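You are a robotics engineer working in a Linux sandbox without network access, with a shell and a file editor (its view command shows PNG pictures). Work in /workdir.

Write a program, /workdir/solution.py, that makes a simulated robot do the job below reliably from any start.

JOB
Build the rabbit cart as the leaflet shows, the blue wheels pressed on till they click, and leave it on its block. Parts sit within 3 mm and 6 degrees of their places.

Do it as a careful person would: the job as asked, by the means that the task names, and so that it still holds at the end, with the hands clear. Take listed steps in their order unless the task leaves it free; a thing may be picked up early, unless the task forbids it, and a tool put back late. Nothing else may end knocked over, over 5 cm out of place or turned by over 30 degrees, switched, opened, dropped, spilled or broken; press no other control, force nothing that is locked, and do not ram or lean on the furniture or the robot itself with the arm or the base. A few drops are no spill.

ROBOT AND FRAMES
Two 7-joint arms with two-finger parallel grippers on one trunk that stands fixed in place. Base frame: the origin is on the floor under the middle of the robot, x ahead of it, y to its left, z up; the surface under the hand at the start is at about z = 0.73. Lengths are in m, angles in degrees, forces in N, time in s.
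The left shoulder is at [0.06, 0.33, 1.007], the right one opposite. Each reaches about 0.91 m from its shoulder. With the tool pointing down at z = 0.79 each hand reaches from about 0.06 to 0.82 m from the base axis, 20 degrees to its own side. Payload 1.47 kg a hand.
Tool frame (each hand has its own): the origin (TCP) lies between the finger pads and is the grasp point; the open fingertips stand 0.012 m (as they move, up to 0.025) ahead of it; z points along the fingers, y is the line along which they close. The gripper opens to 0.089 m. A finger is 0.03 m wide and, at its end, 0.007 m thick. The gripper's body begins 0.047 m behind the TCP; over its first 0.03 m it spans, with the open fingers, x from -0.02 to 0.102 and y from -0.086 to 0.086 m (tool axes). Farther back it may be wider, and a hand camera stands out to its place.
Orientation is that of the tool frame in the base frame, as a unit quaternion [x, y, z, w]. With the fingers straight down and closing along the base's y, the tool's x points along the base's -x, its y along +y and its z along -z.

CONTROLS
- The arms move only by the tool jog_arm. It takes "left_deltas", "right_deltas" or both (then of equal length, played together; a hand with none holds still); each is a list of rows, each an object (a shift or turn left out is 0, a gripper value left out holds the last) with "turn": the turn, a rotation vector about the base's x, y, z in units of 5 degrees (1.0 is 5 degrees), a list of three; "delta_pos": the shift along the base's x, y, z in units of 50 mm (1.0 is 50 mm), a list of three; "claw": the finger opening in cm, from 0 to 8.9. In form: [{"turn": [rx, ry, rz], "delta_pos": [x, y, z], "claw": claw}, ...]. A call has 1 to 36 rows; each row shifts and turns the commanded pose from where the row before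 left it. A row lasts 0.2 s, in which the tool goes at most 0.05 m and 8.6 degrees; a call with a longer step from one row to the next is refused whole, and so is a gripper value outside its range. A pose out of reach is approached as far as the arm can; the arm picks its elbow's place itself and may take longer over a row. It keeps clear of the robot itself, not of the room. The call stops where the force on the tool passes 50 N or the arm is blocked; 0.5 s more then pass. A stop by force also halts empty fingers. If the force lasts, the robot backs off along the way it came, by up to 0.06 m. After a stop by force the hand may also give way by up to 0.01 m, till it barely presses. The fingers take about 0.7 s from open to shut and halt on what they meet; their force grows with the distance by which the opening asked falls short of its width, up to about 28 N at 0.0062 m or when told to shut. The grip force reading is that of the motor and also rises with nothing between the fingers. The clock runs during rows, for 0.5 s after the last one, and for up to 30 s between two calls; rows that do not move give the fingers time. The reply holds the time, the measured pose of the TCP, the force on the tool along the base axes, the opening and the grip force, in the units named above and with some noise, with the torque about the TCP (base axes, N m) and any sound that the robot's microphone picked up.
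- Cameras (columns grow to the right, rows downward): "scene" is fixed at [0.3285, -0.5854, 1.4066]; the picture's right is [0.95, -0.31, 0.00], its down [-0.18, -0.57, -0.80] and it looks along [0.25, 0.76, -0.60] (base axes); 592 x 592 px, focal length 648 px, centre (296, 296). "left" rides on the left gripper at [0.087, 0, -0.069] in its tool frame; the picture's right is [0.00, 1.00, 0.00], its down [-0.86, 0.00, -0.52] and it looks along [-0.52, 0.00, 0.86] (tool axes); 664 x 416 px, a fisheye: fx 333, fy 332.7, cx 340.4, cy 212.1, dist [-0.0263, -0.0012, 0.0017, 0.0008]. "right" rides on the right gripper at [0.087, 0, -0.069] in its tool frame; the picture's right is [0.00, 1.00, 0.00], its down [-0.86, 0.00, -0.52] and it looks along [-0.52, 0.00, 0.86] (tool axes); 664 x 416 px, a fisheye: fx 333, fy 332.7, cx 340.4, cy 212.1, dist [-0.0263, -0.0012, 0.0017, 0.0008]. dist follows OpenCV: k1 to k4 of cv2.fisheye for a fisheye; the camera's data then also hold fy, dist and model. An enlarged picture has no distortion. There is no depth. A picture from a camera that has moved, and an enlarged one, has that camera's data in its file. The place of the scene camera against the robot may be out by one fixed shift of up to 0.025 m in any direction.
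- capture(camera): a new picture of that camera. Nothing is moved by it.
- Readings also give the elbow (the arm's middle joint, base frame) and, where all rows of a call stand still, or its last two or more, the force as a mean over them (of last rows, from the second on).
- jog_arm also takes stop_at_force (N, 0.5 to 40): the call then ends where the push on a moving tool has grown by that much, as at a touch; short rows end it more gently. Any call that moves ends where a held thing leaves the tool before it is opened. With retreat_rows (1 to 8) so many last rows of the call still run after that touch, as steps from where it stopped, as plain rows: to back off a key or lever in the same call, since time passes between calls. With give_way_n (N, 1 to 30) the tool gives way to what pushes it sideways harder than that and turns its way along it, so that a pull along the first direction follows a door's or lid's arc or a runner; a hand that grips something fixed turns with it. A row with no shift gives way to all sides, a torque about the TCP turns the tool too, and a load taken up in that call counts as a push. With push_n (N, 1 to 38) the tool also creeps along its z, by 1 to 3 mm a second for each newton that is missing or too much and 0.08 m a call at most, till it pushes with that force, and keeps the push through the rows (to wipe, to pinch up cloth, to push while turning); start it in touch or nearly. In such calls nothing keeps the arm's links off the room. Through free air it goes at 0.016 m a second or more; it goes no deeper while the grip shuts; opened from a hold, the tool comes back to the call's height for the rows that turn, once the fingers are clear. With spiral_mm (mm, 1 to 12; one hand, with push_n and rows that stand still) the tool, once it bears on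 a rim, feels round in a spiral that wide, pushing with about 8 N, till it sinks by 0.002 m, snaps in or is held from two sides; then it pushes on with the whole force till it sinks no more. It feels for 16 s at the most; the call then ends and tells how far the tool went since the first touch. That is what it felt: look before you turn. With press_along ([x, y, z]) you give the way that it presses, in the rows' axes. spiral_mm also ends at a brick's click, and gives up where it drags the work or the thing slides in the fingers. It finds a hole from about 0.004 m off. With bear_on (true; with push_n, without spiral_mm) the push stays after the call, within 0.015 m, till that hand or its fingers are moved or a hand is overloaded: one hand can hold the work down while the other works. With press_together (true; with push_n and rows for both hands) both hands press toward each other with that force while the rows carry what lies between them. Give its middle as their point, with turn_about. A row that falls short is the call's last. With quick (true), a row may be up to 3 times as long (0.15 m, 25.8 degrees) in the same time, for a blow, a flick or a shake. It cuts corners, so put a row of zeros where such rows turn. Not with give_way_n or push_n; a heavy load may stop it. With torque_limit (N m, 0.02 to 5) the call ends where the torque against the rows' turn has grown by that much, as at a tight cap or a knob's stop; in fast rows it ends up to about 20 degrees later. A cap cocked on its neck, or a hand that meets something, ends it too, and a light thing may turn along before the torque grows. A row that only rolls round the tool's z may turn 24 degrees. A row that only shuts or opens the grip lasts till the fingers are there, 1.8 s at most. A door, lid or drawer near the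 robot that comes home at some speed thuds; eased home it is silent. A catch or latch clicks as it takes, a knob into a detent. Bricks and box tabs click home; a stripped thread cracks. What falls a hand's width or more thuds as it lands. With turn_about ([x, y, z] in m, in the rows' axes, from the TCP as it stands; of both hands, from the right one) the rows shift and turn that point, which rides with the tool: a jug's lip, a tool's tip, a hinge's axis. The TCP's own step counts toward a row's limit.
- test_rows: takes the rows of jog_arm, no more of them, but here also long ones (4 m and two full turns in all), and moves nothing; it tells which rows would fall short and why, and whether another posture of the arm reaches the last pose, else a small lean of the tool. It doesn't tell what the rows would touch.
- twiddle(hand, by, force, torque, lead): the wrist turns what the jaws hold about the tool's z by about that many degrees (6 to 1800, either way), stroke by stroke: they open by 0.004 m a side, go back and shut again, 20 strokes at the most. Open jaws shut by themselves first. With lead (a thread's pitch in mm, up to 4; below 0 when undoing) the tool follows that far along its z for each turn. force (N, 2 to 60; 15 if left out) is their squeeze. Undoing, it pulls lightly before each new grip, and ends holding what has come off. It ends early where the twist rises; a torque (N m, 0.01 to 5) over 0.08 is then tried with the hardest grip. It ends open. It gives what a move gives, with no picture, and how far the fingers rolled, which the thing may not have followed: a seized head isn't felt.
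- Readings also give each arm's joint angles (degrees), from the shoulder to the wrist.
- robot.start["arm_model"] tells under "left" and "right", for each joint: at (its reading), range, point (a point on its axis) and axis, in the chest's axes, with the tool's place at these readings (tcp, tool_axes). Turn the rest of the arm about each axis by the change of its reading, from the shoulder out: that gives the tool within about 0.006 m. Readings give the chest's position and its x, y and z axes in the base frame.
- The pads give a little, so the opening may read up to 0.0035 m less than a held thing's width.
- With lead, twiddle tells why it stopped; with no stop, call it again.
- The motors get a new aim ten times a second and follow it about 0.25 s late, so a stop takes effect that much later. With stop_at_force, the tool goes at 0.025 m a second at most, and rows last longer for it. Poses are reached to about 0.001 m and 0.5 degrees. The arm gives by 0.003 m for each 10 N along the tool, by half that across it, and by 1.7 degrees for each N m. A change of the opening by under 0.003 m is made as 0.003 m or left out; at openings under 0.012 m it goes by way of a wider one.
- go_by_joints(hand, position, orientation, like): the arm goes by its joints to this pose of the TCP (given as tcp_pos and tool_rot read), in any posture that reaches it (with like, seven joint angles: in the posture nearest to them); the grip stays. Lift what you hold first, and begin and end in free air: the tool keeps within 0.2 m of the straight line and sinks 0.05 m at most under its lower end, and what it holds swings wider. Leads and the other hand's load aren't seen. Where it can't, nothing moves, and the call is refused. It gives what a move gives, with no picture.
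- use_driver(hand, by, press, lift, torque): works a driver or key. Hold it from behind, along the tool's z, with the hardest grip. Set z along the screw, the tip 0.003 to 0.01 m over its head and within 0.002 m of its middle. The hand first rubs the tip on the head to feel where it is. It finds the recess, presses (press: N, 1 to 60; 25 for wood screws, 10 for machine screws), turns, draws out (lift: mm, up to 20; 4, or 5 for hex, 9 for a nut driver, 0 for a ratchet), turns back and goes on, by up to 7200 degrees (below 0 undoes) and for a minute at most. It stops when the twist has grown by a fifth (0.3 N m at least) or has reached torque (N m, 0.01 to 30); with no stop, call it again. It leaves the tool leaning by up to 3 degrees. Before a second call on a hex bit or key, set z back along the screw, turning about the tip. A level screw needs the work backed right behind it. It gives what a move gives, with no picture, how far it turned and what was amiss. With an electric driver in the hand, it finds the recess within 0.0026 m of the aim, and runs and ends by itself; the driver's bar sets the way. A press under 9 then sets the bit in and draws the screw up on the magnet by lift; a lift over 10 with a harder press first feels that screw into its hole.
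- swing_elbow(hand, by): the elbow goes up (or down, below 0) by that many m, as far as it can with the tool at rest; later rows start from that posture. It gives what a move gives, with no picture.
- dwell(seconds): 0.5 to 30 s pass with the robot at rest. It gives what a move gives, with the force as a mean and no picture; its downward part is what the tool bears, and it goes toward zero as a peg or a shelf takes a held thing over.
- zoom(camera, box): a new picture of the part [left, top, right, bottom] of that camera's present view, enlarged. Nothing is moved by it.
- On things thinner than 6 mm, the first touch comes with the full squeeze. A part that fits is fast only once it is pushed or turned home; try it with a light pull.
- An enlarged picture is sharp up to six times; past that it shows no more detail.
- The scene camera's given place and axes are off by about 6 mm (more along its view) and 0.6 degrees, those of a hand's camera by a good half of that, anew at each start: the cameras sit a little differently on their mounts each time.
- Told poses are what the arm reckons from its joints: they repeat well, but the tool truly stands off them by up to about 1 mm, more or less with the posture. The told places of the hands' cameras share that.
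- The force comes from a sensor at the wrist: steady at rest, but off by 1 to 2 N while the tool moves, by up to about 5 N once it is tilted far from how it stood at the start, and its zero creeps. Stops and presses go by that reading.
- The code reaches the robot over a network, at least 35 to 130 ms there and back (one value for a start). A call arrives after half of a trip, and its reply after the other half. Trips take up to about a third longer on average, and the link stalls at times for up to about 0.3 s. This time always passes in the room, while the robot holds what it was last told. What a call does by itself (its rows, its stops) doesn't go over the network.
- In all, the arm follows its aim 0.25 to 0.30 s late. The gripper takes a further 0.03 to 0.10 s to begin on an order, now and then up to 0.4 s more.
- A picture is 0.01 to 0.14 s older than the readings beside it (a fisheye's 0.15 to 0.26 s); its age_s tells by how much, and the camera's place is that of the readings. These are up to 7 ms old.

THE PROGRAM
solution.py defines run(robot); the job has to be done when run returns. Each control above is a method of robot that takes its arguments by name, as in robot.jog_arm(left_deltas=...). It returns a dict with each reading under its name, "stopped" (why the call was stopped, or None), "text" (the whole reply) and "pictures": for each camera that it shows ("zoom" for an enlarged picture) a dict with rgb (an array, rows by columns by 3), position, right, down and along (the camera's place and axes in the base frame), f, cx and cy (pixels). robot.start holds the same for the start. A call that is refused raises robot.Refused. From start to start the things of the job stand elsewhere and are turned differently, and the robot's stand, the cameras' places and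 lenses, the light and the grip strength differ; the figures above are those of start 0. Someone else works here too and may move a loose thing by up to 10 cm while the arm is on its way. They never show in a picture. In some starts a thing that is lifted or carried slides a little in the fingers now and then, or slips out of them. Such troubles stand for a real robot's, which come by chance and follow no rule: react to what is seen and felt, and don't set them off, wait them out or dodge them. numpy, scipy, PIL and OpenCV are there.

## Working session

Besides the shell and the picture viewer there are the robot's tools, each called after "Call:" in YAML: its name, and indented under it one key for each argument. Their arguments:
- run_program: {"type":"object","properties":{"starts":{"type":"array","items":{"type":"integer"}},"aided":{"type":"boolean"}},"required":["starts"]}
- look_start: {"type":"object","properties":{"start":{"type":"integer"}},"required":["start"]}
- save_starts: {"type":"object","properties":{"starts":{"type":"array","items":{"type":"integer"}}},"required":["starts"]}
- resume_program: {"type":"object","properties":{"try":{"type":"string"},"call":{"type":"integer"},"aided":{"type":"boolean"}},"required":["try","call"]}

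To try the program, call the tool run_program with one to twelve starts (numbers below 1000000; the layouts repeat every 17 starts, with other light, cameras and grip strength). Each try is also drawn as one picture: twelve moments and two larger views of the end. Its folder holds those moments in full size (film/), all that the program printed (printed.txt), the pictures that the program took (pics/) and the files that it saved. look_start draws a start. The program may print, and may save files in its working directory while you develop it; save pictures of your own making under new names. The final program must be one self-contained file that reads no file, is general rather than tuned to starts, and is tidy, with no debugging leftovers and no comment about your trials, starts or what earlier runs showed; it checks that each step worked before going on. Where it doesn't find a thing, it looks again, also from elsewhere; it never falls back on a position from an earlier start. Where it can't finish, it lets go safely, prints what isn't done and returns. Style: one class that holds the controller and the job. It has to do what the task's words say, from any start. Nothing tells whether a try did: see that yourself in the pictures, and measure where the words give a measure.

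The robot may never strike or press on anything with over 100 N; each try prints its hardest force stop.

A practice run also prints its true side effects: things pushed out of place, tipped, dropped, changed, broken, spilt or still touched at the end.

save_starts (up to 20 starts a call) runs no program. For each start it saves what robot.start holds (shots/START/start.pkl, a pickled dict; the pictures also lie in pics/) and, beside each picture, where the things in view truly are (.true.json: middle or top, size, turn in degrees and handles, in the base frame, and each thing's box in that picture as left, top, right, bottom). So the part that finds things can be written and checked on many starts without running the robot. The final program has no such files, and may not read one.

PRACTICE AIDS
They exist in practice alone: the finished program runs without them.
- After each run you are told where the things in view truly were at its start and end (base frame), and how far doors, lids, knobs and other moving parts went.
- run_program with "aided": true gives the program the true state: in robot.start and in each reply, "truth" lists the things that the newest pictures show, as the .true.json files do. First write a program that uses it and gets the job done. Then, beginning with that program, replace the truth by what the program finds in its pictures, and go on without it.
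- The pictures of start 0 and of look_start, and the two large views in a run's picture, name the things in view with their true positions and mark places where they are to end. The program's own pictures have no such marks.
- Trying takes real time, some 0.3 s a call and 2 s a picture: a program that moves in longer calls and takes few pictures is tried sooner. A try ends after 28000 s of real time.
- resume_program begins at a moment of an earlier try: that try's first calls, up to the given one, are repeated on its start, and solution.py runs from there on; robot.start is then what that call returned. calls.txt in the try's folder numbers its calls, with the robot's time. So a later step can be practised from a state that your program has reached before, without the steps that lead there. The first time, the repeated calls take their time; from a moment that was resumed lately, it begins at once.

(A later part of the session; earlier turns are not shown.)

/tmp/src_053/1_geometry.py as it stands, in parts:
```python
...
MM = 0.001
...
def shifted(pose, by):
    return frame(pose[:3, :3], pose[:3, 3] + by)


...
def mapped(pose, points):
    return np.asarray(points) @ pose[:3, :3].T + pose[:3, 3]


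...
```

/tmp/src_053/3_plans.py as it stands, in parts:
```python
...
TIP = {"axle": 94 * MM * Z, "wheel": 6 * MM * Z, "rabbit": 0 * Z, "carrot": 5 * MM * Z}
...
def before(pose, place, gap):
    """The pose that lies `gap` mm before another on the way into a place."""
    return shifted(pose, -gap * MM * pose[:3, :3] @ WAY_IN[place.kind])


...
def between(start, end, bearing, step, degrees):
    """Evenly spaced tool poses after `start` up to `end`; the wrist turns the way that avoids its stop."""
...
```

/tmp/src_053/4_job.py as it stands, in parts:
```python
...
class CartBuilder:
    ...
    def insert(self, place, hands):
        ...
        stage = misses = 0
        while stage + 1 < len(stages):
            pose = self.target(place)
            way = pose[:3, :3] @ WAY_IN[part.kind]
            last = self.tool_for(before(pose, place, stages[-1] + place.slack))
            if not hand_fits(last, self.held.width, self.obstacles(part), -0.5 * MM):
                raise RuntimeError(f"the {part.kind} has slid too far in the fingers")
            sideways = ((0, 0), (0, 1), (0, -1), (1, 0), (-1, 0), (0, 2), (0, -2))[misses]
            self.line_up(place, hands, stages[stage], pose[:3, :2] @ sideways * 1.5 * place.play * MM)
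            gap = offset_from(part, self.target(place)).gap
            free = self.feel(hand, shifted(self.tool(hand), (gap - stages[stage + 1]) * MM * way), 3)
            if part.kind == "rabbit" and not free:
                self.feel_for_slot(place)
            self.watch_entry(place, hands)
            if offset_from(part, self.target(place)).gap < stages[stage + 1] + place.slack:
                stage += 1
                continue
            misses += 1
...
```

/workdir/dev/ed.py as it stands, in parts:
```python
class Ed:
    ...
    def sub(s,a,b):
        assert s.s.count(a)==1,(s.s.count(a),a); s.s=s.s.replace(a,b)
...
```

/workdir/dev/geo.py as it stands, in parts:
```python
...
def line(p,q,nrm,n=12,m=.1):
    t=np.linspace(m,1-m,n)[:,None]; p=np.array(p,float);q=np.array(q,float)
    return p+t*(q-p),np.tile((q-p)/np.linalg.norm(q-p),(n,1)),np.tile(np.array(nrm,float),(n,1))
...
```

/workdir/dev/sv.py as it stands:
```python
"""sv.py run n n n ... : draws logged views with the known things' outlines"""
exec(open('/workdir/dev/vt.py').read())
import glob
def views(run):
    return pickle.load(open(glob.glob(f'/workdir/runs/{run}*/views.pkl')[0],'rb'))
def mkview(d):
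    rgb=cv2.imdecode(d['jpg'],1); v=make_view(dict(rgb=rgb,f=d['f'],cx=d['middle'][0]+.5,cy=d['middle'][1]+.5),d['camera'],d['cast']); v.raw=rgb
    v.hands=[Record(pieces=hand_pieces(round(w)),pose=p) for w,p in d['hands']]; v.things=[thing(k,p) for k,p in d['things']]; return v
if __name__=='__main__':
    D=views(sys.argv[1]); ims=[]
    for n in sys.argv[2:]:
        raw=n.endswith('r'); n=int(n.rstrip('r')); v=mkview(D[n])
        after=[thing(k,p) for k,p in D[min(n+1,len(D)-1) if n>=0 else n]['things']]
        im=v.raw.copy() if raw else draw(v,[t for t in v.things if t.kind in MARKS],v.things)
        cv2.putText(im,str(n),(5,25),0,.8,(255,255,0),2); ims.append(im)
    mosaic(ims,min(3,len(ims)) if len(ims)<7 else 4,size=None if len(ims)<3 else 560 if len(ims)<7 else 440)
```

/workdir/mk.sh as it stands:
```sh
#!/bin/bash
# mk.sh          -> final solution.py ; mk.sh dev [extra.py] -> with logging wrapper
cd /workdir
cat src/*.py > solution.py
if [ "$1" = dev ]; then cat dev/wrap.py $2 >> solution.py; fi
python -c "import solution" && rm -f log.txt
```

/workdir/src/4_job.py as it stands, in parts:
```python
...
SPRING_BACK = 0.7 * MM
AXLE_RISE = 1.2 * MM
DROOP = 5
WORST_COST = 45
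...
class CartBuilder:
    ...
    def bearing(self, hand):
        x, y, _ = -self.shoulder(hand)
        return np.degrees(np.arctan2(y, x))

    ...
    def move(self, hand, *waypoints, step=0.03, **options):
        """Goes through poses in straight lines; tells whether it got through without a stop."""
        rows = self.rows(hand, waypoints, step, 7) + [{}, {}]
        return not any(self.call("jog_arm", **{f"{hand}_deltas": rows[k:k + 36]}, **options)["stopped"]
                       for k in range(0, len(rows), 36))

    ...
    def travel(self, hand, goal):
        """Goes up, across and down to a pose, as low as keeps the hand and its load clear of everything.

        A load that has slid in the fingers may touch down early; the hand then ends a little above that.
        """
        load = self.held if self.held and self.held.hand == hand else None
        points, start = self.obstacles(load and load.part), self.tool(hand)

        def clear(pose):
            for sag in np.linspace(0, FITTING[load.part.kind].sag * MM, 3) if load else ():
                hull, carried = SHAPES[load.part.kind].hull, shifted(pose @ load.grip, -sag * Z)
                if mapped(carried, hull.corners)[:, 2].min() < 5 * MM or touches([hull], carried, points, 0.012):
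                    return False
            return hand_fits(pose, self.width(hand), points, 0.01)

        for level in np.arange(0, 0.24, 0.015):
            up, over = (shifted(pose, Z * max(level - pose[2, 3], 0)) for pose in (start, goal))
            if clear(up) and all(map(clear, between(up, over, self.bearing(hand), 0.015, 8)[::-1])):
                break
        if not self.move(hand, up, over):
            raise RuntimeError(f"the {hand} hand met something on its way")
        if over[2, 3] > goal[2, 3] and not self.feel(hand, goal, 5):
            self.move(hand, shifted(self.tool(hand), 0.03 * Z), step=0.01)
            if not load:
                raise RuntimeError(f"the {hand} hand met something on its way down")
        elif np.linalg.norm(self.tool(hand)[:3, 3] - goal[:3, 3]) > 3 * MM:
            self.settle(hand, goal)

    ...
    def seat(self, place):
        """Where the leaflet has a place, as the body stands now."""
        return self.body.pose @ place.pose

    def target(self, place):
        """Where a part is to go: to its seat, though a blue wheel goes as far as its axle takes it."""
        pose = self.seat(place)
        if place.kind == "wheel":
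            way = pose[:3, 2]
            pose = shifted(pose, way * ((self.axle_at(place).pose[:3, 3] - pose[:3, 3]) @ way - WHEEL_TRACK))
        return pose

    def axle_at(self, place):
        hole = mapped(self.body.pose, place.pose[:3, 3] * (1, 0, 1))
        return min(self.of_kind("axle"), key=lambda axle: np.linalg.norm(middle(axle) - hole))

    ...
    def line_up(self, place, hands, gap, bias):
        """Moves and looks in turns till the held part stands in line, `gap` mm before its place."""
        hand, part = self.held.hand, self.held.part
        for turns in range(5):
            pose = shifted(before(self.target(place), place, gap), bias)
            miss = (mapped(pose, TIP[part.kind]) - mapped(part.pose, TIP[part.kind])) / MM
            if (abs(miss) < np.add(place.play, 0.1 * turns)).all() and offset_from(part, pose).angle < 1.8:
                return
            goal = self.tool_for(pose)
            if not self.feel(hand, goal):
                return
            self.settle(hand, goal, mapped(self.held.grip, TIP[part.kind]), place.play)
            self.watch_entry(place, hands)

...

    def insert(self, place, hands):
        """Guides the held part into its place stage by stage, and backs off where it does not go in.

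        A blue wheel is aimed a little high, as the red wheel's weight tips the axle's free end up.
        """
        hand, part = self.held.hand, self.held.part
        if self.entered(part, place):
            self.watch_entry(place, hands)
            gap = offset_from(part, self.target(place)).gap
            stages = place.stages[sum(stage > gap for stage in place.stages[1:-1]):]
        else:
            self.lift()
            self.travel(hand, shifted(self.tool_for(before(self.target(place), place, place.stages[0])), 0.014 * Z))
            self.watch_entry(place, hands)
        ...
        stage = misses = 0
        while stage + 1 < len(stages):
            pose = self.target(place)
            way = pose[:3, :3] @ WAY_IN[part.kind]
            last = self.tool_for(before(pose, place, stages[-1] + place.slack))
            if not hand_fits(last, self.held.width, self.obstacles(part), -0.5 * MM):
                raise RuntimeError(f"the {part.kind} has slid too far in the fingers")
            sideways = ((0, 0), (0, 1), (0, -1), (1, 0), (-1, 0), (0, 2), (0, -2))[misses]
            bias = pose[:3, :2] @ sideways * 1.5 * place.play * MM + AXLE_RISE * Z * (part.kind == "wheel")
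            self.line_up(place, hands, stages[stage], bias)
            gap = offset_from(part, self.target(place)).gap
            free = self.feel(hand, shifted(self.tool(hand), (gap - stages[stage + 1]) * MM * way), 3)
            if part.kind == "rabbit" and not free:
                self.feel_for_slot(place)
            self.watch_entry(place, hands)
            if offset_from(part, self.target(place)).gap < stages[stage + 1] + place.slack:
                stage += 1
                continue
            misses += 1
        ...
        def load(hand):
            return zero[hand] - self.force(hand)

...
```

```bash
cd /workdir && cat dev/rb.py; cat dev/wrap.py; grep -l "slipped" runs/0[345]*/printed.txt | head -40
```

```text
__name__='x'
exec(open('/workdir/dev/sv.py').read())
import re,os
np.set_printoptions(precision=1,suppress=True,linewidth=220,formatter={'float':'{:5.2f}'.format})
OUT=[]
for r in sorted(glob.glob('/workdir/runs/0[345]*')):
    name=r.split('/')[-1]
    if name[:3] not in ('034','038','040','043','053','054') and name<'055': continue
    if not os.path.exists(r+'/views.pkl'): continue
    D=pickle.load(open(r+'/views.pkl','rb')); n=-1; inw=False; pend=None; L=open(r+'/log.txt').readlines()
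    for i,l in enumerate(L):
        m=re.search(r'look#(\d+)',l)
        if m: n=int(m[1])
        if ' insert the ' in l: inw='rabbit' in l
        if inw and '=line_up 24' in l: pend=n; continue
        if inw and pend is not None and '=feel' in l:
            def rel(idx):
                T={a:p for a,p in D[idx]['things']}; q=inverse(T['body'])@T['rabbit']; return q[:3,3]/MM-(-30,0,50),turn_between(np.eye(4),q),T['body'][:2,3]/MM
            a,b=rel(pend+1),rel(pend+3); OUT.append((name,'True' in l,a[0],a[1],b[0],b[1],b[2]-a[2])); pend=None
for ok in (True,False):
    s=[o for o in OUT if o[1]==ok]
    print(ok,len(s)); 
    for k,t in zip(range(2,7),('pos before','rot before','pos after','rot after','body moved')): print('  ',t,np.mean([o[k] for o in s],0),np.std([o[k] for o in s],0),abs(np.array([o[k] for o in s])).max(0))


# ================= development wrapper (not part of the final program)
import pickle, time, traceback, copy
np.set_printoptions(precision=1, suppress=True, linewidth=220)
LOG = open('log.txt', 'w'); DEPTH = [0]; B = [None]; VIEWS = []
def L(*a): print('%6.1f' % B[0].state['clock'] + ' ' * DEPTH[0], *a, file=LOG, flush=True)
def short(a):
    if isinstance(a, Record): return getattr(a, 'name', None) or getattr(a, 'kind', None) or ('plan %s %s cost %.1f' % (a.part.kind, a.grasp.key, a.cost) + ' pad %s tool %s %s -> %s' % (inverse(a.grasp.pose)[:3, 3] * 1000, a.tool[:3, 3] * 1000, hl(a.tool), hl(a.last)) if hasattr(a, 'grasp') else 'rec')
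    if isinstance(a, np.ndarray) and a.shape == (4, 4): return '%s%s' % (a[:3, 3] * 1000, hl(a))
    if isinstance(a, np.ndarray): return str(a * 1000) if a.ndim == 1 else 'M'
    if isinstance(a, list) and a and isinstance(a[0], Record): return '%dviews' % len(a)
    if isinstance(a, float): return '%.3g' % a
    if isinstance(a, dict): return 'dict'
    return str(a)
def hl(p):
    l, h = heading_of(p, 0); return '(h%.0f l%.0f,%.0f)' % (h, *np.degrees(l[:2]))
def trace(name, after=None, enter=True):
    f = getattr(CartBuilder, name)
    def g(self, *a, **k):
        if enter: L(name, *map(short, a))
        DEPTH[0] += 1; t0 = time.process_time()
        try: r = f(self, *a, **k)
        except RuntimeError as e: L('!!', name, e); raise
        finally: DEPTH[0] -= 1
        if after: L('=' + name, *after(self, r, *a), '%.1fs' % (time.process_time() - t0))
        return r
    setattr(CartBuilder, name, g)
def ps(p): return '%s %s z%s x%s' % (p.kind, p.pose[:3, 3] * 1000, np.degrees(p.pose[:3, 2]), np.degrees(p.pose[:3, 0]) if p.kind not in ROUND else '')
def err(s, h, g): return 'e', (s.tool(h) - g)[:3, 3] * 1000, turn_between(g, s.tool(h)), 'F', s.force(h), 'STOP' if s.state['stopped'] else ''
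for n in 'set_up feel_for_slot fit_part mount_wheel choose pick lift insert let_go set_down put_aside touch_cap park make_safe'.split(): trace(n)
trace('travel', lambda s, r, h, g: (h, short(g), *err(s, h, g)), False)
trace('feel', lambda s, r, h, g, *a: (r, *err(s, h, g)), False)
trace('settle', lambda s, r, h, g, *a: err(s, h, g), False)
trace("claw", lambda s, r, h, *w: (h, w[-1], s.width(h)), False)
for n in ('direct_plan', 'detour_plan'): trace(n, lambda s, r, *a: (r and r.hand, short(r), 'goal', r and ps(thing(r.part.kind, r.goal))), False)
_wo = way_out
def way_out(*a):
    r = _wo(*a)
    if r.any(): L('WAYOUT', r * 1000)
    return r
trace('find_board', lambda s, r, h: (h, r, inverse(s.to_board[h])[:3, 3] * 1000, turn_between(s.to_board[h], np.eye(4))[2].round(2)), False)
trace('calibrate', lambda s, r, h: (h, inverse(s.to_board[h])[:3, 3] * 1000, turn_between(s.to_board[h], np.eye(4))[2].round(2), 'mount', (s.mount[h] @ s.lens[h].camera - s.lens[h].camera)[:3, 3] * 1000), False)
trace('survey', lambda s, r: ['\n        ' + ps(p) for p in s.parts], False)
trace('line_up', lambda s, r, pl, *a: (a[1], {k: round(float(v), 2) for k, v in vars(offset_from(s.held.part, s.target(pl))).items()}), False)
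trace('watch_entry', lambda s, r, pl, h: ({k: round(float(v), 2) for k, v in vars(offset_from(s.held.part, s.target(pl))).items()}, 'grip', s.held.grip[:3, 3] * 1000, np.degrees(s.held.grip[:3, 2]), ps(s.body)), False)
trace('press', lambda s, r, *a: (r,))
trace('check_hold', lambda s, r: (s.held.width,))
_fit = fit_thing; INS = [0]
def fit_thing(item, views, others, reach, *a):
    r = _fit(item, views, others, reach, *a)
    if not INS[0]: L('fit', getattr(item, 'kind', 'fingers'), 'agree %.2f/%d' % r[1:], 'd', (r[0] - item.pose)[:3, 3] * 1000, turn_between(item.pose, r[0]))
    return r
_search = search
def search(kind, views, known, near=None):
    INS[0] = 1; t0 = time.process_time(); r = _search(kind, views, known, near); INS[0] = 0
    L('search', kind, 'near' if near is not None else '', None if r is None else ps(thing(kind, r)), '%.1fs' % (time.process_time() - t0)); return r
_look = CartBuilder.look
def look(self, hand, *a):
    t = self.to_board[hand]; v = _look(self, hand, *a)
    L('look#%d' % len(VIEWS), hand, 'f%d' % v.f, 'located' if v.located else 'UNLOCATED', (self.to_board[hand] - t)[:3, 3] * 1000)
    VIEWS.append(dict(jpg=cv2.imencode('.png', v.raw)[1], f=v.f, middle=v.middle, camera=v.camera, cast=v.cast, hands=[(self.width(h), self.tool(h)) for h in HANDS], things=[(t.kind, t.pose) for t in self.things()], hand=hand))
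    return v
CartBuilder.look = look
_mv = make_view
def make_view(picture, *a):
    v = _mv(picture, *a); v.raw = picture['rgb']; return v
_call = CartBuilder.call; NCALL = [0]
LIMIT = [2400]; T0 = time.time()
def call(self, control, **k):
    if time.time() - T0 > LIMIT[0]: raise TimeoutError('dev limit')
    r = _call(self, control, **k)
    if r.get('heard'): L('HEARD', r['heard'])
    if r['stopped']: L('stopped:', r['stopped'][:90])
    if 'left_deltas' in k and 'right_deltas' in k: L('both', *[x for h in HANDS for x in (self.tool(h)[:3, 3] * 1000, self.force(h))])
    return r
CartBuilder.call = call
_reaches = CartBuilder.reaches
def reaches(self, hand, pose):
    if time.time() - T0 > LIMIT[0]: raise TimeoutError('dev limit')
    f = self.robot.test_rows; got = []
    self.robot = Record(test_rows=lambda **k: (got.append(f(**k)), got[-1])[1], real=self.robot)
    try: r = _reaches(self, hand, pose)
    finally: self.robot = self.robot.real
    if not r: L('unreachable', short(pose))
    return r
CartBuilder.reaches = reaches
_init = CartBuilder.__init__
def init(self, robot): _init(self, robot); B[0] = self
CartBuilder.__init__ = init
STATES = []
def snap(name):
    f = getattr(CartBuilder, name)
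    def g(self, *a):
        d = {k: v for k, v in vars(self).items() if k not in ('robot', 'state', 'fixtures', 'parts', 'body', 'held')}
        d.update(fixtures=[(t.kind, t.pose) for t in self.fixtures], parts=[(t.kind, t.pose) for t in self.parts], state={k: v for k, v in self.state.items() if k not in ('pictures', 'truth')})
        STATES.append((name, self.state['clock'], copy.deepcopy(d))); pickle.dump(STATES, open('states.pkl', 'wb'))
        return f(self, *a)
    setattr(CartBuilder, name, g)
for n in ('survey', 'fit_part', 'mount_wheel'): snap(n)
def restore(run_name, clock):
    d = min(pickle.load(open('/workdir/runs/%s/states.pkl' % run_name, 'rb')), key=lambda s: abs(s[1] - clock))[2]
    def init(self, robot):
        self.failed_picks = []; vars(self).update(d); self.robot = robot; self.held = None; B[0] = self; self.state.update(robot.start)
        self.fixtures = [thing(*t) for t in d['fixtures']]; self.parts = [thing(*t) for t in d['parts']]; self.body = (self.of_kind('body') + [None])[0]
    CartBuilder.__init__ = init; CartBuilder.set_up = lambda self: None
ATTEMPTS = 6
_run = run
def run(robot):
    try: _run(robot)
    except Exception: traceback.print_exc(file=LOG); print(traceback.format_exc()[-600:])
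    finally: pickle.dump(VIEWS, open('views.pkl', 'wb')); LOG.close(); print('clock', B[0].state['clock'], 'cpu %.0f' % time.process_time(), 'wall %.0f' % (time.time() - T0), 'looks', len(VIEWS), 'MB', __import__('resource').getrusage(0).ru_maxrss // 1024)
runs/033_start11/printed.txt
runs/033_start13/printed.txt
runs/033_start16/printed.txt
runs/033_start19/printed.txt
runs/033_start3/printed.txt
runs/033_start7/printed.txt
runs/034_start35/printed.txt
runs/036_start35/printed.txt
runs/039_start10/printed.txt
runs/039_start14/printed.txt
runs/039_start2/printed.txt
runs/039_start4/printed.txt
runs/039_start5/printed.txt
runs/039_start9/printed.txt
runs/040_start107/printed.txt
runs/043_start124/printed.txt
runs/043_start130/printed.txt
runs/043_start131/printed.txt
runs/050_start131/printed.txt
runs/052_start131/printed.txt
runs/054_start145/printed.txt
runs/054_start149/printed.txt
runs/055_start153/printed.txt
runs/055_start159/printed.txt
```

```bash
cd /workdir && for r in 034_start35 040_start107 043_start124 043_start130 043_start131 054_start145 054_start149 055_start153 055_start159; do echo "== $r"; grep -B14 -m1 -n "slipped" runs/$r/log.txt | grep -E "lift|=travel|HEARD|stopped|slipped|=claw|insert" | cut -c1-170; grep -A60 -m1 "slipped" runs/$r/log.txt | grep -E "search|HEARD" | head -3 | cut -c1-150; done; grep -h "" runs/055_start159/calls.txt | tail -60 | head -40 | cut -c1-200
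```

```text
== 034_start35
352- 340.4  =travel left [ 15.4 160.1 110. ](h-90 l-60,-0) e [-0.4  0.5 -0.1] [ 0.   0.1 -0. ] F [-0.  -1.1 -1.1]  0.0s
356- 341.9   =claw right 24 23.900000000000002 0.0s
358- 350.5   =travel right [-107.9 -194.8  105. ](h-0 l0,-20) e [0.1 0.3 0.1] [0.1 0.2 0.2] F [-0.2  0.2 -0.4]  0.1s
363- 357.0   =claw right 0 4.8 0.0s
364- 357.0  insert the rabbit ('left', 'right')
365- 357.0   lift
366: 361.8    !! travel the rabbit slipped out of the fingers
 393.3  search rabbit  rabbit [-80.2 -87.3   2.4] z[42.  38.9  1.4] x[ 39.  -42.   -1.1] 6.5s
== 040_start107
364- 333.6  =travel left [ 15.4 160.  110. ](h-90 l-60,-0) e [ 0.6 -0.5  0.2] [-0.3  0.1 -0.2] F [-0.5  0.9 -0.1]  0.0s
366- 334.8   =claw right 24.0 24.0 0.0s
368- 343.7   =travel right [-108.  -194.8  105. ](h-0 l0,-20) e [-0.6 -0.3  0. ] [-0.3  0.1 -0.1] F [0.9 0.7 0.1]  0.1s
374- 350.4   =claw right 0 4.7 0.0s
375- 350.4  insert the rabbit ('left', 'right')
376- 350.4   lift
377: 354.6    !! travel the rabbit slipped out of the fingers
 385.6  search rabbit  rabbit [ -89.1 -164.5   12.4] z[-4.4 57.1  0.6] x[56.8  4.4 -6.4] 6.1s
== 043_start124
714- 555.6  =travel left [ 15.3 160.2 110. ](h-90 l-60,-0) e [ 0.1 -0.3  0.1] [-0.1 -0.1  0. ] F [ 0.1  0.8 -0.6]  0.0s
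716- 556.8   =claw right 32.0 31.9 0.0s
718- 561.9   =travel right [ -19.6 -247.9  107.1](h60 l26,-15) e [-0.8 -0.  -0.4] [ 0.   0.3 -0.4] F [ 0.2 -0.8  0.6]  0.1s
723- 569.7   =claw right 0 17.5 0.0s
724- 569.7  insert the second carrot ('left', 'right')
725- 569.7   lift
726: 574.7    !! travel the carrot slipped out of the fingers
 603.5  search carrot  carrot [  22.2 -106.9    7.9] z[28.5 49.7  2.1] x 3.0s
== 043_start130
405- 351.3  =travel left [ 15.4 160.2 110. ](h-90 l-60,-0) e [ 0.5 -0.2 -0.1] [0.  0.2 0.1] F [-1.1  0.4  1.1]  0.0s
407- 352.8   =claw right 24.0 24.0 0.0s
409- 361.5   =travel right [-107.9 -194.8  104.7](h-0 l0,-20) e [ 0.4  0.2 -0.4] [-0.3 -0.  -0.2] F [-0.7  0.  -0.4]  0.1s
414- 368.5   =claw right 0 5.1000000000000005 0.0s
415- 368.5  insert the rabbit ('left', 'right')
416- 368.5   lift
417: 370.1    !! lift the rabbit slipped out of the fingers
 398.4  search rabbit  None 5.3s
 444.8  search rabbit  None 21.6s
== 043_start131
499- 566.5    =claw right 24.0 23.900000000000002 0.0s
501- 573.8    =travel right [  -6.1 -149.9   91.9](h-2 l-0,2) e [ 0.5 -0.7 -0.4] [ 0.1 -0.   0.3] F [-0.5 -0.1 -0.2]  0.1s
506- 581.0    =claw right 0 4.7 0.0s
507- 581.0   lift
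509: 584.6     !! travel the rabbit slipped out of the fingers
 607.4  search rabbit  rabbit [  65.9 -118.6   19.6] z[-56.1   1.   11.6] x[11.6 -0.2 56.1] 7.0s
== 054_start145
522- 410.4  =travel left [ 15.2 160.2 110. ](h-90 l-60,-0) e [ 0.2  0.3 -0.2] [ 0.1 -0.3 -0.2] F [-1.4  0.6 -0.5]  0.0s
524- 411.7   =claw right 32.0 32.0 0.0s
526- 420.7   =travel right [  57.4 -244.6  102.6](h60 l26,-15) e [ 0.7  0.1 -0.3] [0.2 0.1 0.1] F [ 0.8 -0.5 -0.2]  0.2s
531- 427.9   =claw right 0 17.6 0.0s
532- 427.9  insert the first carrot ('left', 'right')
533- 427.9   lift
535: 434.2     !! check_hold the carrot slipped out of the fingers
 464.5  search carrot  carrot [ 77.4 -70.2   7.9] z[-53.5 -20.5   1.9] x 4.4s
== 054_start149
447- 408.7  =travel left [ 15.3 160.2 110. ](h-90 l-60,-0) e [ 0.3 -0.3  0.5] [ 0.  -0.2 -0.1] F [ 1.2 -2.4  1. ]  0.0s
449- 409.9   =claw right 32.0 32.4 0.0s
451- 414.9   =travel right [ -19.6 -248.   106.3](h60 l26,-15) e [-0.4 -0.9 -0.2] [-0.1 -0.2 -0.1] F [-0.2  0.5  0.3]  0.1s
456- 422.7   =claw right 0 17.6 0.0s
457- 422.7  insert the second carrot ('left', 'right')
458- 422.7   lift
460: 426.0     !! check_hold the carrot slipped out of the fingers
 452.6  search carrot  carrot [ -15.2 -239.9   -0.9] z[ 0.1 -0.2 57.3] x 4.1s
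== 055_start153
447- 413.0  =travel left [ 15.2 160.1 110. ](h-90 l-60,-0) e [ 0.1  0.1 -0.1] [-0.5 -0.2 -0.1] F [ 1.3 -0.6  0.2]  0.0s
449- 414.2   =claw right 32.0 32.4 0.0s
451- 419.3   =travel right [ -19.7 -248.1  107. ](h60 l26,-15) e [ 0.1  0.5 -0.2] [ 0.2 -0.2  0.1] F [ 0.3 -0.2 -0.2]  0.1s
456- 427.3   =claw right 0 17.5 0.0s
457- 427.3  insert the second carrot ('left', 'right')
458- 427.3   lift
460: 433.5     !! check_hold the carrot slipped out of the fingers
 467.1  search carrot  carrot [  29.5 -129.2    9.3] z[-33.   46.8   0.3] x 5.0s
== 055_start159
364- 336.9  =travel left [ 15.3 160.2 110. ](h-90 l-60,-0) e [ 0.6 -0.   0.2] [0.2 0.2 0.2] F [0. 0. 0.]  0.0s
366- 338.3   =claw right 24.0 23.900000000000002 0.0s
368- 346.8   =travel right [-107.8 -194.7  105. ](h-0 l0,-20) e [ 0.6 -0.1  0.3] [-0.4  0.1 -0.2] F [-0.7 -0.3 -0.7]  0.1s
373- 353.9   =claw right 0 4.8999999999999995 0.0s
374- 353.9  insert the rabbit ('left', 'right')
375- 353.9   lift
377: 359.4     !! check_hold the rabbit slipped out of the fingers
 389.6  search rabbit  None 4.7s
 430.6  search rabbit  None 10.9s
336 520.4 s jog_arm
337 521.3 s go_by_joints
338 522.5 s jog_arm
339 522.5 s zoom
340 524.9 s jog_arm
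341 524.9 s zoom
342 527.5 s jog_arm
343 528.4 s go_by_joints
344 537.0 s jog_arm
345 537.1 s zoom
346 541.0 s jog_arm
347 541.1 s zoom
348 545.3 s jog_arm
349 545.3 s zoom
350 548.0 s jog_arm
351 548.1 s zoom
352 551.0 s jog_arm
353 551.9 s go_by_joints
354 554.5 s jog_arm
355 554.6 s zoom
356 558.5 s jog_arm
357 558.6 s zoom
358 562.8 s jog_arm
359 562.8 s zoom
360 565.6 s jog_arm
361 565.6 s zoom
362 568.5 s jog_arm
363 569.4 s go_by_joints
364 583.4 s jog_arm
365 583.5 s zoom
366 585.8 s jog_arm
367 585.8 s zoom
368 588.3 s jog_arm
369 589.1 s go_by_joints
370 590.3 s jog_arm
371 590.4 s zoom
372 592.7 s jog_arm
373 592.8 s zoom
374 595.4 s jog_arm
375 596.2 s go_by_joints
```

```bash
cd /workdir && cat dev/ed.py && python - <<'E'
exec(open('/workdir/dev/ed.py').read())
with Ed(J) as e:
    e.sub('''        for level in np.arange(0, 0.24, 0.015):
            up, over = (shifted(pose, Z * max(level - pose[2, 3], 0)) for pose in (start, goal))
            if clear(up) and all(map(clear, between(up, over, self.bearing(hand), 0.015, 8)[::-1])):
                break
        if not self.move(hand, up, over):
''','''        line, path = between(start, goal, self.bearing(hand), 0.015, 8), [start]
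        for end in [line[len(line) // 2], goal] if load else [goal]:
            for level in np.arange(0, 0.24, 0.015):
                up, over = (shifted(pose, Z * max(level - pose[2, 3], 0)) for pose in (path[-1], end))
                if clear(up) and all(map(clear, between(up, over, self.bearing(hand), 0.015, 8)[::-1])):
                    break
            path += [up, over]
        if not self.move(hand, *path[1:]):
''')
    e.sub('''        A load that has slid in the fingers may touch down early; the hand then ends a little above that.
''','''        A load is raised only as far as each half of the way needs. If it has slid in the fingers, it may touch down
        early; the hand then ends a little above that.
''')
    e.sub('''AXLE_RISE = 1.2 * MM
''','')
    e.sub('''    def insert(self, place, hands):
        """Guides the held part into its place stage by stage, and backs off where it does not go in.

        A blue wheel is aimed a little high, as the red wheel's weight tips the axle's free end up.
        """
''','''    def axle_rise(self, place):
        """How far above its seat a blue wheel finds its axle, whose free end the red wheel's weight may tip up."""
        tip = mapped(self.axle_at(place).pose, TIP["axle"])
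        return np.clip((tip - self.seat(place)[:3, 3])[2] / MM - 1.2, -0.3, 1) * MM

    def insert(self, place, hands):
        """Guides the held part into its place stage by stage, and backs off where it does not go in."""
''')
    e.sub('''            bias = pose[:3, :2] @ sideways * 1.5 * place.play * MM + AXLE_RISE * Z * (part.kind == "wheel")
            self.line_up(place, hands, stages[stage], bias)
''','''            self.line_up(place, hands, stages[stage], pose[:3, :2] @ sideways * 1.5 * place.play * MM)
''')
    e.sub('''            pose = shifted(before(self.target(place), place, gap), bias)
''','''            rise = self.axle_rise(place) if part.kind == "wheel" else 0
            pose = shifted(before(self.target(place), place, gap), bias + rise * Z)
''')
E
grep -n "def line_up" -A16 src/4_job.py
```

```text
class Ed:
    def __init__(s,p): s.p=p; s.s=open(p).read()
    def __enter__(s): return s
    def __exit__(s,t,*a):
        if t is None: open(s.p,'w').write(s.s)
    def sub(s,a,b):
        assert s.s.count(a)==1,(s.s.count(a),a); s.s=s.s.replace(a,b)
    def span(s,start,end,new):
        assert s.s.count(start)==1,(s.s.count(start),start); i=s.s.index(start); j=s.s.index(end,i); s.s=s.s[:i]+new+s.s[j:]
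G,V,P,J,W=['/workdir/'+n for n in ('src/1_geometry.py','src/2_vision.py','src/3_plans.py','src/4_job.py','dev/wrap.py')]
594:    def line_up(self, place, hands, gap, bias):
595-        """Moves and looks in turns till the held part stands in line, `gap` mm before its place."""
596-        hand, part = self.held.hand, self.held.part
597-        for turns in range(5):
598-            rise = self.axle_rise(place) if part.kind == "wheel" else 0
599-            pose = shifted(before(self.target(place), place, gap), bias + rise * Z)
600-            miss = (mapped(pose, TIP[part.kind]) - mapped(part.pose, TIP[part.kind])) / MM
601-            if (abs(miss) < np.add(place.play, 0.1 * turns)).all() and offset_from(part, pose).angle < 1.8:
602-                return
603-            goal = self.tool_for(pose)
604-            if not self.feel(hand, goal):
605-                return
606-            self.settle(hand, goal, mapped(self.held.grip, TIP[part.kind]), place.play)
607-            self.watch_entry(place, hands)
608-
609-    def watch_entry(self, place, hands):
610-        part = self.held.part
```

```bash
cd /workdir && python - <<'E'
exec(open('/workdir/dev/ed.py').read())
s=open(J).read()
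a=s.index('    def axle_rise'); b=s.index('    def insert(')
blk=s[a:b]; s=s[:a]+s[b:]
i=s.index('    def line_up(')
s=s[:i]+blk+s[i:]
open(J,'w').write(s)
E
./mk.sh dev
```

```text
(no output)
```

Call:
run_program:
  starts: [162,163,164,165,166,167,168,169,170,171]

```text
start 162: the program ran to its end; ended at 484 s after 328 calls; force stops 0; side effects: none; picture: runs/056_start162/film.png
truly, at the start (base frame, m): red wheel axle middle [0.41, 0.205, 0.775], turned 90.0 degrees; wooden carrot middle [0.5, -0.24, 0.787], turned -90.0 degrees; red wheel axle middle [0.41, 0.06, 0.775], turned 90.0 degrees; wooden carrot middle [0.575, -0.24, 0.787], turned -90.0 degrees; rabbit driver middle [0.411, -0.195, 0.796], turned -90.0 degrees; blue wheel middle [0.41, -0.061, 0.775], turned -64.0 degrees; blue wheel middle [0.41, -0.126, 0.775], turned -64.0 degrees; cart body middle [0.56, 0.0, 0.798], turned -90.0 degrees; cart board middle [0.515, 0.0, 0.757], turned -90.0 degrees
truly, at the end (base frame, m): red wheel axle middle [0.516, 0.001, 0.78], turned -178.0 degrees; wooden carrot middle [0.598, -0.014, 0.833], turned -80.0 degrees; red wheel axle middle [0.606, 0.002, 0.78], turned -180.0 degrees; wooden carrot middle [0.599, 0.016, 0.833], turned -100.0 degrees; rabbit driver middle [0.531, 0.0, 0.846], turned -89.0 degrees; blue wheel middle [0.606, -0.044, 0.78], turned 1.0 degrees; blue wheel middle [0.516, -0.045, 0.78], turned 1.0 degrees; cart body middle [0.56, 0.0, 0.798], turned -89.0 degrees; cart board middle [0.515, 0.0, 0.757], turned -90.0 degrees
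The rabbit cart is built.
clock 483.9 cpu 82 wall 906 looks 81 MB 304

start 163: the program ran to its end; ended at 591 s after 383 calls; force stops 0; side effects: none; picture: runs/056_start163/film.png
truly, at the start (base frame, m): red wheel axle middle [0.41, 0.105, 0.775], turned 90.0 degrees; wooden carrot middle [0.5, -0.34, 0.787], turned -90.0 degrees; red wheel axle middle [0.41, -0.04, 0.775], turned 90.0 degrees; wooden carrot middle [0.575, -0.34, 0.787], turned -90.0 degrees; rabbit driver middle [0.411, -0.295, 0.796], turned -90.0 degrees; blue wheel middle [0.41, -0.161, 0.775], turned -64.0 degrees; blue wheel middle [0.41, -0.226, 0.775], turned -64.0 degrees; cart body middle [0.56, -0.1, 0.798], turned -90.0 degrees; cart board middle [0.515, -0.1, 0.757], turned -90.0 degrees
truly, at the end (base frame, m): red wheel axle middle [0.514, -0.099, 0.78], turned -175.0 degrees; wooden carrot middle [0.598, -0.084, 0.833], turned -90.0 degrees; red wheel axle middle [0.605, -0.099, 0.78], turned -176.0 degrees; wooden carrot middle [0.597, -0.114, 0.833], turned 55.0 degrees; rabbit driver middle [0.531, -0.1, 0.846], turned -91.0 degrees; blue wheel middle [0.604, -0.145, 0.78], turned 179.0 degrees; blue wheel middle [0.514, -0.145, 0.78], turned 0.0 degrees; cart body middle [0.56, -0.1, 0.798], turned -90.0 degrees; cart board middle [0.515, -0.1, 0.757], turned -90.0 degrees; cart leaflet middle [0.839, 0.002, 0.863], turned -80.0 degrees
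Mishap: the carrot slipped out of the fingers.
The rabbit cart is built.
clock 590.6 cpu 92 wall 1099 looks 87 MB 370

start 164: the program ran to its end; ended at 474 s after 335 calls; force stops 0; side effects: none; picture: runs/056_start164/film.png
truly, at the start (base frame, m): red wheel axle middle [0.41, 0.155, 0.775], turned 90.0 degrees; wooden carrot middle [0.5, -0.29, 0.787], turned -90.0 degrees; red wheel axle middle [0.41, 0.01, 0.775], turned 90.0 degrees; wooden carrot middle [0.575, -0.29, 0.787], turned -90.0 degrees; rabbit driver middle [0.411, -0.245, 0.796], turned -90.0 degrees; blue wheel middle [0.41, -0.111, 0.775], turned -64.0 degrees; blue wheel middle [0.41, -0.176, 0.775], turned -64.0 degrees; cart body middle [0.56, -0.05, 0.798], turned -90.0 degrees; cart board middle [0.515, -0.05, 0.757], turned -90.0 degrees
truly, at the end (base frame, m): red wheel axle middle [0.516, -0.049, 0.78], turned -176.0 degrees; wooden carrot middle [0.599, -0.065, 0.833], turned -80.0 degrees; red wheel axle middle [0.605, -0.048, 0.78], turned -171.0 degrees; wooden carrot middle [0.598, -0.035, 0.833], turned -104.0 degrees; rabbit driver middle [0.531, -0.051, 0.846], turned -90.0 degrees; blue wheel middle [0.606, -0.094, 0.78], turned -180.0 degrees; blue wheel middle [0.516, -0.095, 0.78], turned 0.0 degrees; cart body middle [0.56, -0.05, 0.798], turned -89.0 degrees; cart board middle [0.515, -0.05, 0.757], turned -90.0 degrees
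The rabbit cart is built.
clock 473.8 cpu 84 wall 889 looks 79 MB 304

start 165: the program ran to its end; ended at 583 s after 411 calls; force stops 0; side effects: none; picture: runs/056_start165/film.png
truly, at the start (base frame, m): red wheel axle middle [0.51, 0.255, 0.775], turned 90.0 degrees; wooden carrot middle [0.6, -0.19, 0.787], turned -90.0 degrees; red wheel axle middle [0.51, 0.11, 0.775], turned 90.0 degrees; wooden carrot middle [0.675, -0.19, 0.787], turned -90.0 degrees; rabbit driver middle [0.511, -0.145, 0.796], turned -90.0 degrees; blue wheel middle [0.51, -0.011, 0.775], turned -64.0 degrees; blue wheel middle [0.51, -0.076, 0.775], turned -64.0 degrees; cart body middle [0.66, 0.05, 0.798], turned -90.0 degrees; cart board middle [0.615, 0.05, 0.757], turned -90.0 degrees
truly, at the end (base frame, m): red wheel axle middle [0.613, 0.05, 0.78], turned -180.0 degrees; wooden carrot middle [0.696, 0.035, 0.833], turned -80.0 degrees; red wheel axle middle [0.703, 0.052, 0.78], turned -166.0 degrees; wooden carrot middle [0.696, 0.065, 0.833], turned -100.0 degrees; rabbit driver middle [0.629, 0.05, 0.846], turned -89.0 degrees; blue wheel middle [0.703, 0.006, 0.78], turned 0.0 degrees; blue wheel middle [0.614, 0.004, 0.78], turned -179.0 degrees; cart body middle [0.658, 0.05, 0.798], turned -90.0 degrees; cart board middle [0.615, 0.05, 0.757], turned -90.0 degrees; cart leaflet middle [0.926, 0.131, 0.863], turned -97.0 degrees
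Mishap: the wheel has slid too far in the fingers.
The rabbit cart is built.
clock 582.9 cpu 101 wall 1151 looks 104 MB 316

start 166: the program ran to its end; ended at 461 s after 323 calls; force stops 0; side effects: none; picture: runs/056_start166/film.png
truly, at the start (base frame, m): red wheel axle middle [0.46, 0.205, 0.775], turned 90.0 degrees; wooden carrot middle [0.55, -0.24, 0.787], turned -90.0 degrees; red wheel axle middle [0.46, 0.06, 0.775], turned 90.0 degrees; wooden carrot middle [0.625, -0.24, 0.787], turned -90.0 degrees; rabbit driver middle [0.461, -0.195, 0.796], turned -90.0 degrees; blue wheel middle [0.46, -0.061, 0.775], turned -64.0 degrees; blue wheel middle [0.46, -0.126, 0.775], turned -64.0 degrees; cart body middle [0.61, 0.0, 0.798], turned -90.0 degrees; cart board middle [0.565, 0.0, 0.757], turned -90.0 degrees
truly, at the end (base frame, m): red wheel axle middle [0.564, 0.002, 0.78], turned -169.0 degrees; wooden carrot middle [0.648, -0.014, 0.833], turned -90.0 degrees; red wheel axle middle [0.655, 0.001, 0.78], turned -179.0 degrees; wooden carrot middle [0.647, 0.015, 0.833], turned -100.0 degrees; rabbit driver middle [0.58, 0.0, 0.846], turned -90.0 degrees; blue wheel middle [0.655, -0.045, 0.78], turned 0.0 degrees; blue wheel middle [0.564, -0.044, 0.78], turned 0.0 degrees; cart body middle [0.61, 0.0, 0.798], turned -90.0 degrees; cart board middle [0.565, 0.0, 0.757], turned -90.0 degrees
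The rabbit cart is built.
clock 461.2 cpu 79 wall 859 looks 77 MB 307

start 167: the program ran to its end; ended at 478 s after 337 calls; force stops 0; side effects: none; picture: runs/056_start167/film.png
truly, at the start (base frame, m): red wheel axle middle [0.46, 0.155, 0.775], turned 90.0 degrees; wooden carrot middle [0.55, -0.29, 0.787], turned -90.0 degrees; red wheel axle middle [0.46, 0.01, 0.775], turned 90.0 degrees; wooden carrot middle [0.625, -0.29, 0.787], turned -90.0 degrees; rabbit driver middle [0.461, -0.245, 0.796], turned -90.0 degrees; blue wheel middle [0.46, -0.111, 0.775], turned -64.0 degrees; blue wheel middle [0.46, -0.176, 0.775], turned -64.0 degrees; cart body middle [0.61, -0.05, 0.798], turned -90.0 degrees; cart board middle [0.565, -0.05, 0.757], turned -90.0 degrees
truly, at the end (base frame, m): red wheel axle middle [0.566, -0.049, 0.78], turned -174.0 degrees; wooden carrot middle [0.65, -0.065, 0.833], turned -90.0 degrees; red wheel axle middle [0.656, -0.048, 0.78], turned -172.0 degrees; wooden carrot middle [0.649, -0.035, 0.833], turned -90.0 degrees; rabbit driver middle [0.583, -0.05, 0.846], turned -90.0 degrees; blue wheel middle [0.657, -0.094, 0.78], turned 1.0 degrees; blue wheel middle [0.566, -0.095, 0.78], turned 1.0 degrees; cart body middle [0.611, -0.05, 0.798], turned -90.0 degrees; cart board middle [0.565, -0.05, 0.757], turned -90.0 degrees
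The rabbit cart is built.
clock 477.7 cpu 87 wall 928 looks 87 MB 305

start 168: the program ran to its end; ended at 486 s after 343 calls; force stops 0; side effects: none; picture: runs/056_start168/film.png
truly, at the start (base frame, m): red wheel axle middle [0.41, 0.205, 0.775], turned 90.0 degrees; wooden carrot middle [0.5, -0.24, 0.787], turned -90.0 degrees; red wheel axle middle [0.41, 0.06, 0.775], turned 90.0 degrees; wooden carrot middle [0.575, -0.24, 0.787], turned -90.0 degrees; rabbit driver middle [0.411, -0.195, 0.796], turned -90.0 degrees; blue wheel middle [0.41, -0.061, 0.775], turned -64.0 degrees; blue wheel middle [0.41, -0.126, 0.775], turned -64.0 degrees; cart body middle [0.56, 0.0, 0.798], turned -90.0 degrees; cart board middle [0.515, 0.0, 0.757], turned -90.0 degrees
truly, at the end (base frame, m): red wheel axle middle [0.515, 0.001, 0.78], turned -180.0 degrees; wooden carrot middle [0.597, -0.015, 0.833], turned -80.0 degrees; red wheel axle middle [0.604, 0.001, 0.78], turned -180.0 degrees; wooden carrot middle [0.597, 0.014, 0.833], turned -90.0 degrees; rabbit driver middle [0.53, -0.001, 0.846], turned -90.0 degrees; blue wheel middle [0.604, -0.045, 0.78], turned 0.0 degrees; blue wheel middle [0.515, -0.045, 0.78], turned 180.0 degrees; cart body middle [0.559, 0.0, 0.798], turned -90.0 degrees; cart board middle [0.515, 0.0, 0.757], turned -90.0 degrees
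The rabbit cart is built.
clock 485.6 cpu 85 wall 921 looks 80 MB 305

start 169: the program ran to its end; ended at 492 s after 323 calls; force stops 0; side effects: none; picture: runs/056_start169/film.png
truly, at the start (base frame, m): red wheel axle middle [0.46, 0.255, 0.775], turned 90.0 degrees; wooden carrot middle [0.55, -0.19, 0.787], turned -90.0 degrees; red wheel axle middle [0.46, 0.11, 0.775], turned 90.0 degrees; wooden carrot middle [0.625, -0.19, 0.787], turned -90.0 degrees; rabbit driver middle [0.461, -0.145, 0.796], turned -90.0 degrees; blue wheel middle [0.46, -0.011, 0.775], turned -64.0 degrees; blue wheel middle [0.46, -0.076, 0.775], turned -64.0 degrees; cart body middle [0.61, 0.05, 0.798], turned -90.0 degrees; cart board middle [0.565, 0.05, 0.757], turned -90.0 degrees
truly, at the end (base frame, m): red wheel axle middle [0.564, 0.052, 0.78], turned -165.0 degrees; wooden carrot middle [0.647, 0.035, 0.833], turned -90.0 degrees; red wheel axle middle [0.654, 0.051, 0.78], turned -169.0 degrees; wooden carrot middle [0.647, 0.064, 0.833], turned -90.0 degrees; rabbit driver middle [0.58, 0.05, 0.846], turned -91.0 degrees; blue wheel middle [0.654, 0.005, 0.78], turned 0.0 degrees; blue wheel middle [0.564, 0.006, 0.78], turned 0.0 degrees; cart body middle [0.609, 0.05, 0.798], turned -90.0 degrees; cart board middle [0.565, 0.05, 0.757], turned -90.0 degrees
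The rabbit cart is built.
clock 491.8 cpu 80 wall 933 looks 77 MB 304

start 170: the program ran to its end; ended at 488 s after 333 calls; force stops 0; side effects: none; picture: runs/056_start170/film.png
truly, at the start (base frame, m): red wheel axle middle [0.51, 0.255, 0.775], turned 90.0 degrees; wooden carrot middle [0.6, -0.19, 0.787], turned -90.0 degrees; red wheel axle middle [0.51, 0.11, 0.775], turned 90.0 degrees; wooden carrot middle [0.675, -0.19, 0.787], turned -90.0 degrees; rabbit driver middle [0.511, -0.145, 0.796], turned -90.0 degrees; blue wheel middle [0.51, -0.011, 0.775], turned -64.0 degrees; blue wheel middle [0.51, -0.076, 0.775], turned -64.0 degrees; cart body middle [0.66, 0.05, 0.798], turned -90.0 degrees
truly, at the end (base frame, m): red wheel axle middle [0.615, 0.05, 0.78], turned 168.0 degrees; wooden carrot middle [0.698, 0.034, 0.833], turned -90.0 degrees; red wheel axle middle [0.705, 0.05, 0.78], turned 175.0 degrees; wooden carrot middle [0.698, 0.064, 0.833], turned -90.0 degrees; rabbit driver middle [0.631, 0.049, 0.846], turned -91.0 degrees; blue wheel middle [0.705, 0.004, 0.78], turned 180.0 degrees; blue wheel middle [0.615, 0.004, 0.78], turned 1.0 degrees; cart body middle [0.66, 0.05, 0.798], turned -90.0 degrees; cart board middle [0.615, 0.05, 0.757], turned -90.0 degrees
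The rabbit cart is built.
clock 488.3 cpu 84 wall 934 looks 77 MB 304

start 171: the program ran to its end; ended at 508 s after 344 calls; force stops 0; side effects: none; picture: runs/056_start171/film.png
truly, at the start (base frame, m): red wheel axle middle [0.51, 0.105, 0.775], turned 90.0 degrees; wooden carrot middle [0.6, -0.34, 0.787], turned -90.0 degrees; red wheel axle middle [0.51, -0.04, 0.775], turned 90.0 degrees; wooden carrot middle [0.675, -0.34, 0.787], turned -90.0 degrees; rabbit driver middle [0.511, -0.295, 0.796], turned -90.0 degrees; blue wheel middle [0.51, -0.161, 0.775], turned -64.0 degrees; blue wheel middle [0.51, -0.226, 0.775], turned -64.0 degrees; cart body middle [0.66, -0.1, 0.798], turned -90.0 degrees; cart board middle [0.615, -0.1, 0.757], turned -90.0 degrees
truly, at the end (base frame, m): red wheel axle middle [0.615, -0.098, 0.78], turned -172.0 degrees; wooden carrot middle [0.698, -0.115, 0.833], turned -90.0 degrees; red wheel axle middle [0.705, -0.098, 0.78], turned -170.0 degrees; wooden carrot middle [0.698, -0.085, 0.833], turned -90.0 degrees; rabbit driver middle [0.631, -0.1, 0.846], turned -90.0 degrees; blue wheel middle [0.705, -0.144, 0.78], turned 0.0 degrees; blue wheel middle [0.615, -0.144, 0.78], turned 174.0 degrees; cart body middle [0.66, -0.1, 0.798], turned -90.0 degrees; cart board middle [0.615, -0.1, 0.757], turned -90.0 degrees
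The rabbit cart is built.
clock 507.7 cpu 85 wall 937 looks 80 MB 307
```

```bash
cd /workdir && python dev/wh.py | grep -E "^056|^-?45"; python - <<'E'
import pickle,numpy as np
O=[o for o in pickle.load(open('/tmp/wh.pkl','rb')) if o[0]>'056']
for o in O: print(o[0],o[1],o[2],o[3],'w',o[5].round(1),'a',o[6].round(1))
E
grep -n -B22 -A6 "slid too far" runs/056_start165/log.txt | cut -c1-210 | head -60
```

```text
45 True 70 wheel [  0.2   0.1] [  0.4   0.7] axle [ -0.1   1.4] [  0.5   0.7]
45 False 8 wheel [  0.3   0.2] [  0.3   0.7] axle [ -0.0   1.5] [  0.7   0.8]
-45 True 65 wheel [  0.1   0.2] [  0.4   0.6] axle [  0.1   1.5] [  0.4   0.8]
-45 False 12 wheel [  0.3  -0.0] [  0.4   0.8] axle [  0.0   1.9] [  0.5   0.7]
056_start162 45 0 True w [0.9 0.8] a [-0.8  2. ]
056_start162 -45 0 True w [0.6 1.1] a [0.6 2.3]
056_start163 45 0 True w [-0.3 -0.2] a [-0.5  1. ]
056_start163 -45 0 True w [ 0.2 -0.6] a [-0.  1.]
056_start164 45 0 True w [-0.6  0.5] a [-0.1  2.3]
056_start164 -45 0 True w [0.5 1.3] a [-0.4  2.5]
056_start165 45 0 True w [0.1 1. ] a [-0.7  2.1]
056_start165 -45 0 True w [ 0.2 -0.5] a [0.4 0.5]
056_start166 45 0 True w [1.  0.9] a [-0.6  2.5]
056_start166 -45 0 True w [-0.3  1.1] a [0.1 2.5]
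056_start167 45 0 True w [0.2 1.3] a [0.6 2.1]
056_start167 -45 0 True w [0.3 0.4] a [-0.1  2.3]
056_start168 45 0 True w [ 0.  -0.7] a [-0.2  0.6]
056_start168 -45 0 True w [-0.4  0.1] a [0.6 0.6]
056_start169 45 0 True w [-0.2 -0.6] a [0.8 0.7]
056_start169 -45 0 True w [-0.1  1. ] a [0.1 2.5]
056_start170 45 0 True w [-0.1 -0.8] a [0.1 1. ]
056_start170 -45 0 True w [-0.3  0.8] a [0.2 2.8]
056_start171 45 0 True w [ 0.3 -0.4] a [0.7 0.9]
056_start171 -45 0 True w [0.1 0. ] a [0.8 0.8]
177- 163.8  fit body agree 0.96/706 d [-0.1  0.1 -0.3] [ 0.2  0.1 -0. ]
178- 163.8  fit axle agree 1.00/100 d [-0.1 -2.4  0.4] [-0.5  0.  -0.2]
179- 163.8  pick plan wheel (0, 1, 300) cost 1.9 pad [ 9.5  0.  17.7] tool [-104.8  -78.    36.1] (h90 l30,-0) -> (h90 l30,-0)
180- 165.7   =claw right 64.0 63.6 0.0s
181- 170.6    =feel True e [-0.1 -0.4  0.5] [-0.3  0.1 -0.2] F [-0.1  0.1 -0.1]  0.0s
182- 170.6   =travel right [-104.8  -78.    81.1](h90 l30,-0) e [-0.1 -0.4  0.5] [-0.3  0.1 -0.2] F [-0.1  0.1 -0.1]  0.1s
183- 170.6   look#25 right f525 located [ 0.4 -0.3  0.3]
184- 170.6   fit wheel agree 0.88/98 d [-0.1  0.1 -0.4] [-0.1 -0.1  0.2]
185- 175.1   =feel True e [ 0.1  0.2 -0.1] [-0.2  0.1 -0.2] F [ 0.  -0.2  0. ]  0.0s
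186- 175.1   =settle e [ 0.1  0.2 -0.1] [-0.2  0.1 -0.2] F [ 0.  -0.2  0. ]  0.0s
187- 176.7   =claw right 0 51.1 0.0s
188- 176.7  insert the rear blue wheel ['right']
189- 176.7   lift
190- 181.4   =travel right [ 90.6 -89.7  54.9](h90 l30,-0) e [ 0.1 -0.1  0.2] [ 0.1 -0.2 -0. ] F [ 0.  -0.2 -0.3]  0.1s
191- 181.4    look#26 left f321 located [-0.  -0.1  0.1]
192- 181.4    fit body agree 0.95/708 d [0.  0.  0.2] [-0.  -0.1  0. ]
193- 181.4    fit axle agree 1.00/100 d [-0.  -0.4 -0.1] [0.  0.  0.1]
194- 181.4    look#27 right f310 located [-0.  -0.2 -0.1]
195- 181.4    fit body agree 0.76/635 d [-0.1 -0.4  0.1] [-0.1  0.1 -0.1]
196- 181.4    fit wheel agree 0.02/128 d [-0.  -0.   0.2] [-0.  0. -0.]
197- 181.4    fit wheel agree 0.84/116 d [ 0.3 -5.9 -2.8] [-1.2 -0.  -0.3]
198- 181.4   =watch_entry {'gap': 33.52, 'miss': 10.82, 'angle': 1.02} grip [ 2.9  0.1 17.1] [49.1 -0.1 29.6] body [45.6 -0.5  0.2] z[-0.   0.1 57.3] x[57.3 -0.1  0. ] 0.8s
199: 181.4   !! insert the wheel has slid too far in the fingers
200: 181.4  !! mount_wheel the wheel has slid too far in the fingers
201- 181.4 make_safe
202- 181.4  put_aside
203- 181.4   set_down [ -10.  -150.    26.1](h167 l89,-1)
204- 186.2     =feel True e [-0.3  0.3  0. ] [ 0.  0. -0.] F [-0.1 -0.1 -0.3]  0.0s
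205- 186.2    =travel right [ -10.2 -161.    54.4](h90 l30,-0) e [-0.3  0.3  0. ] [ 0.  0. -0.] F [-0.1 -0.1 -0.3]  0.1s
206- 186.2    look#28 right f408 located [-0.1  0.1  0. ]
```

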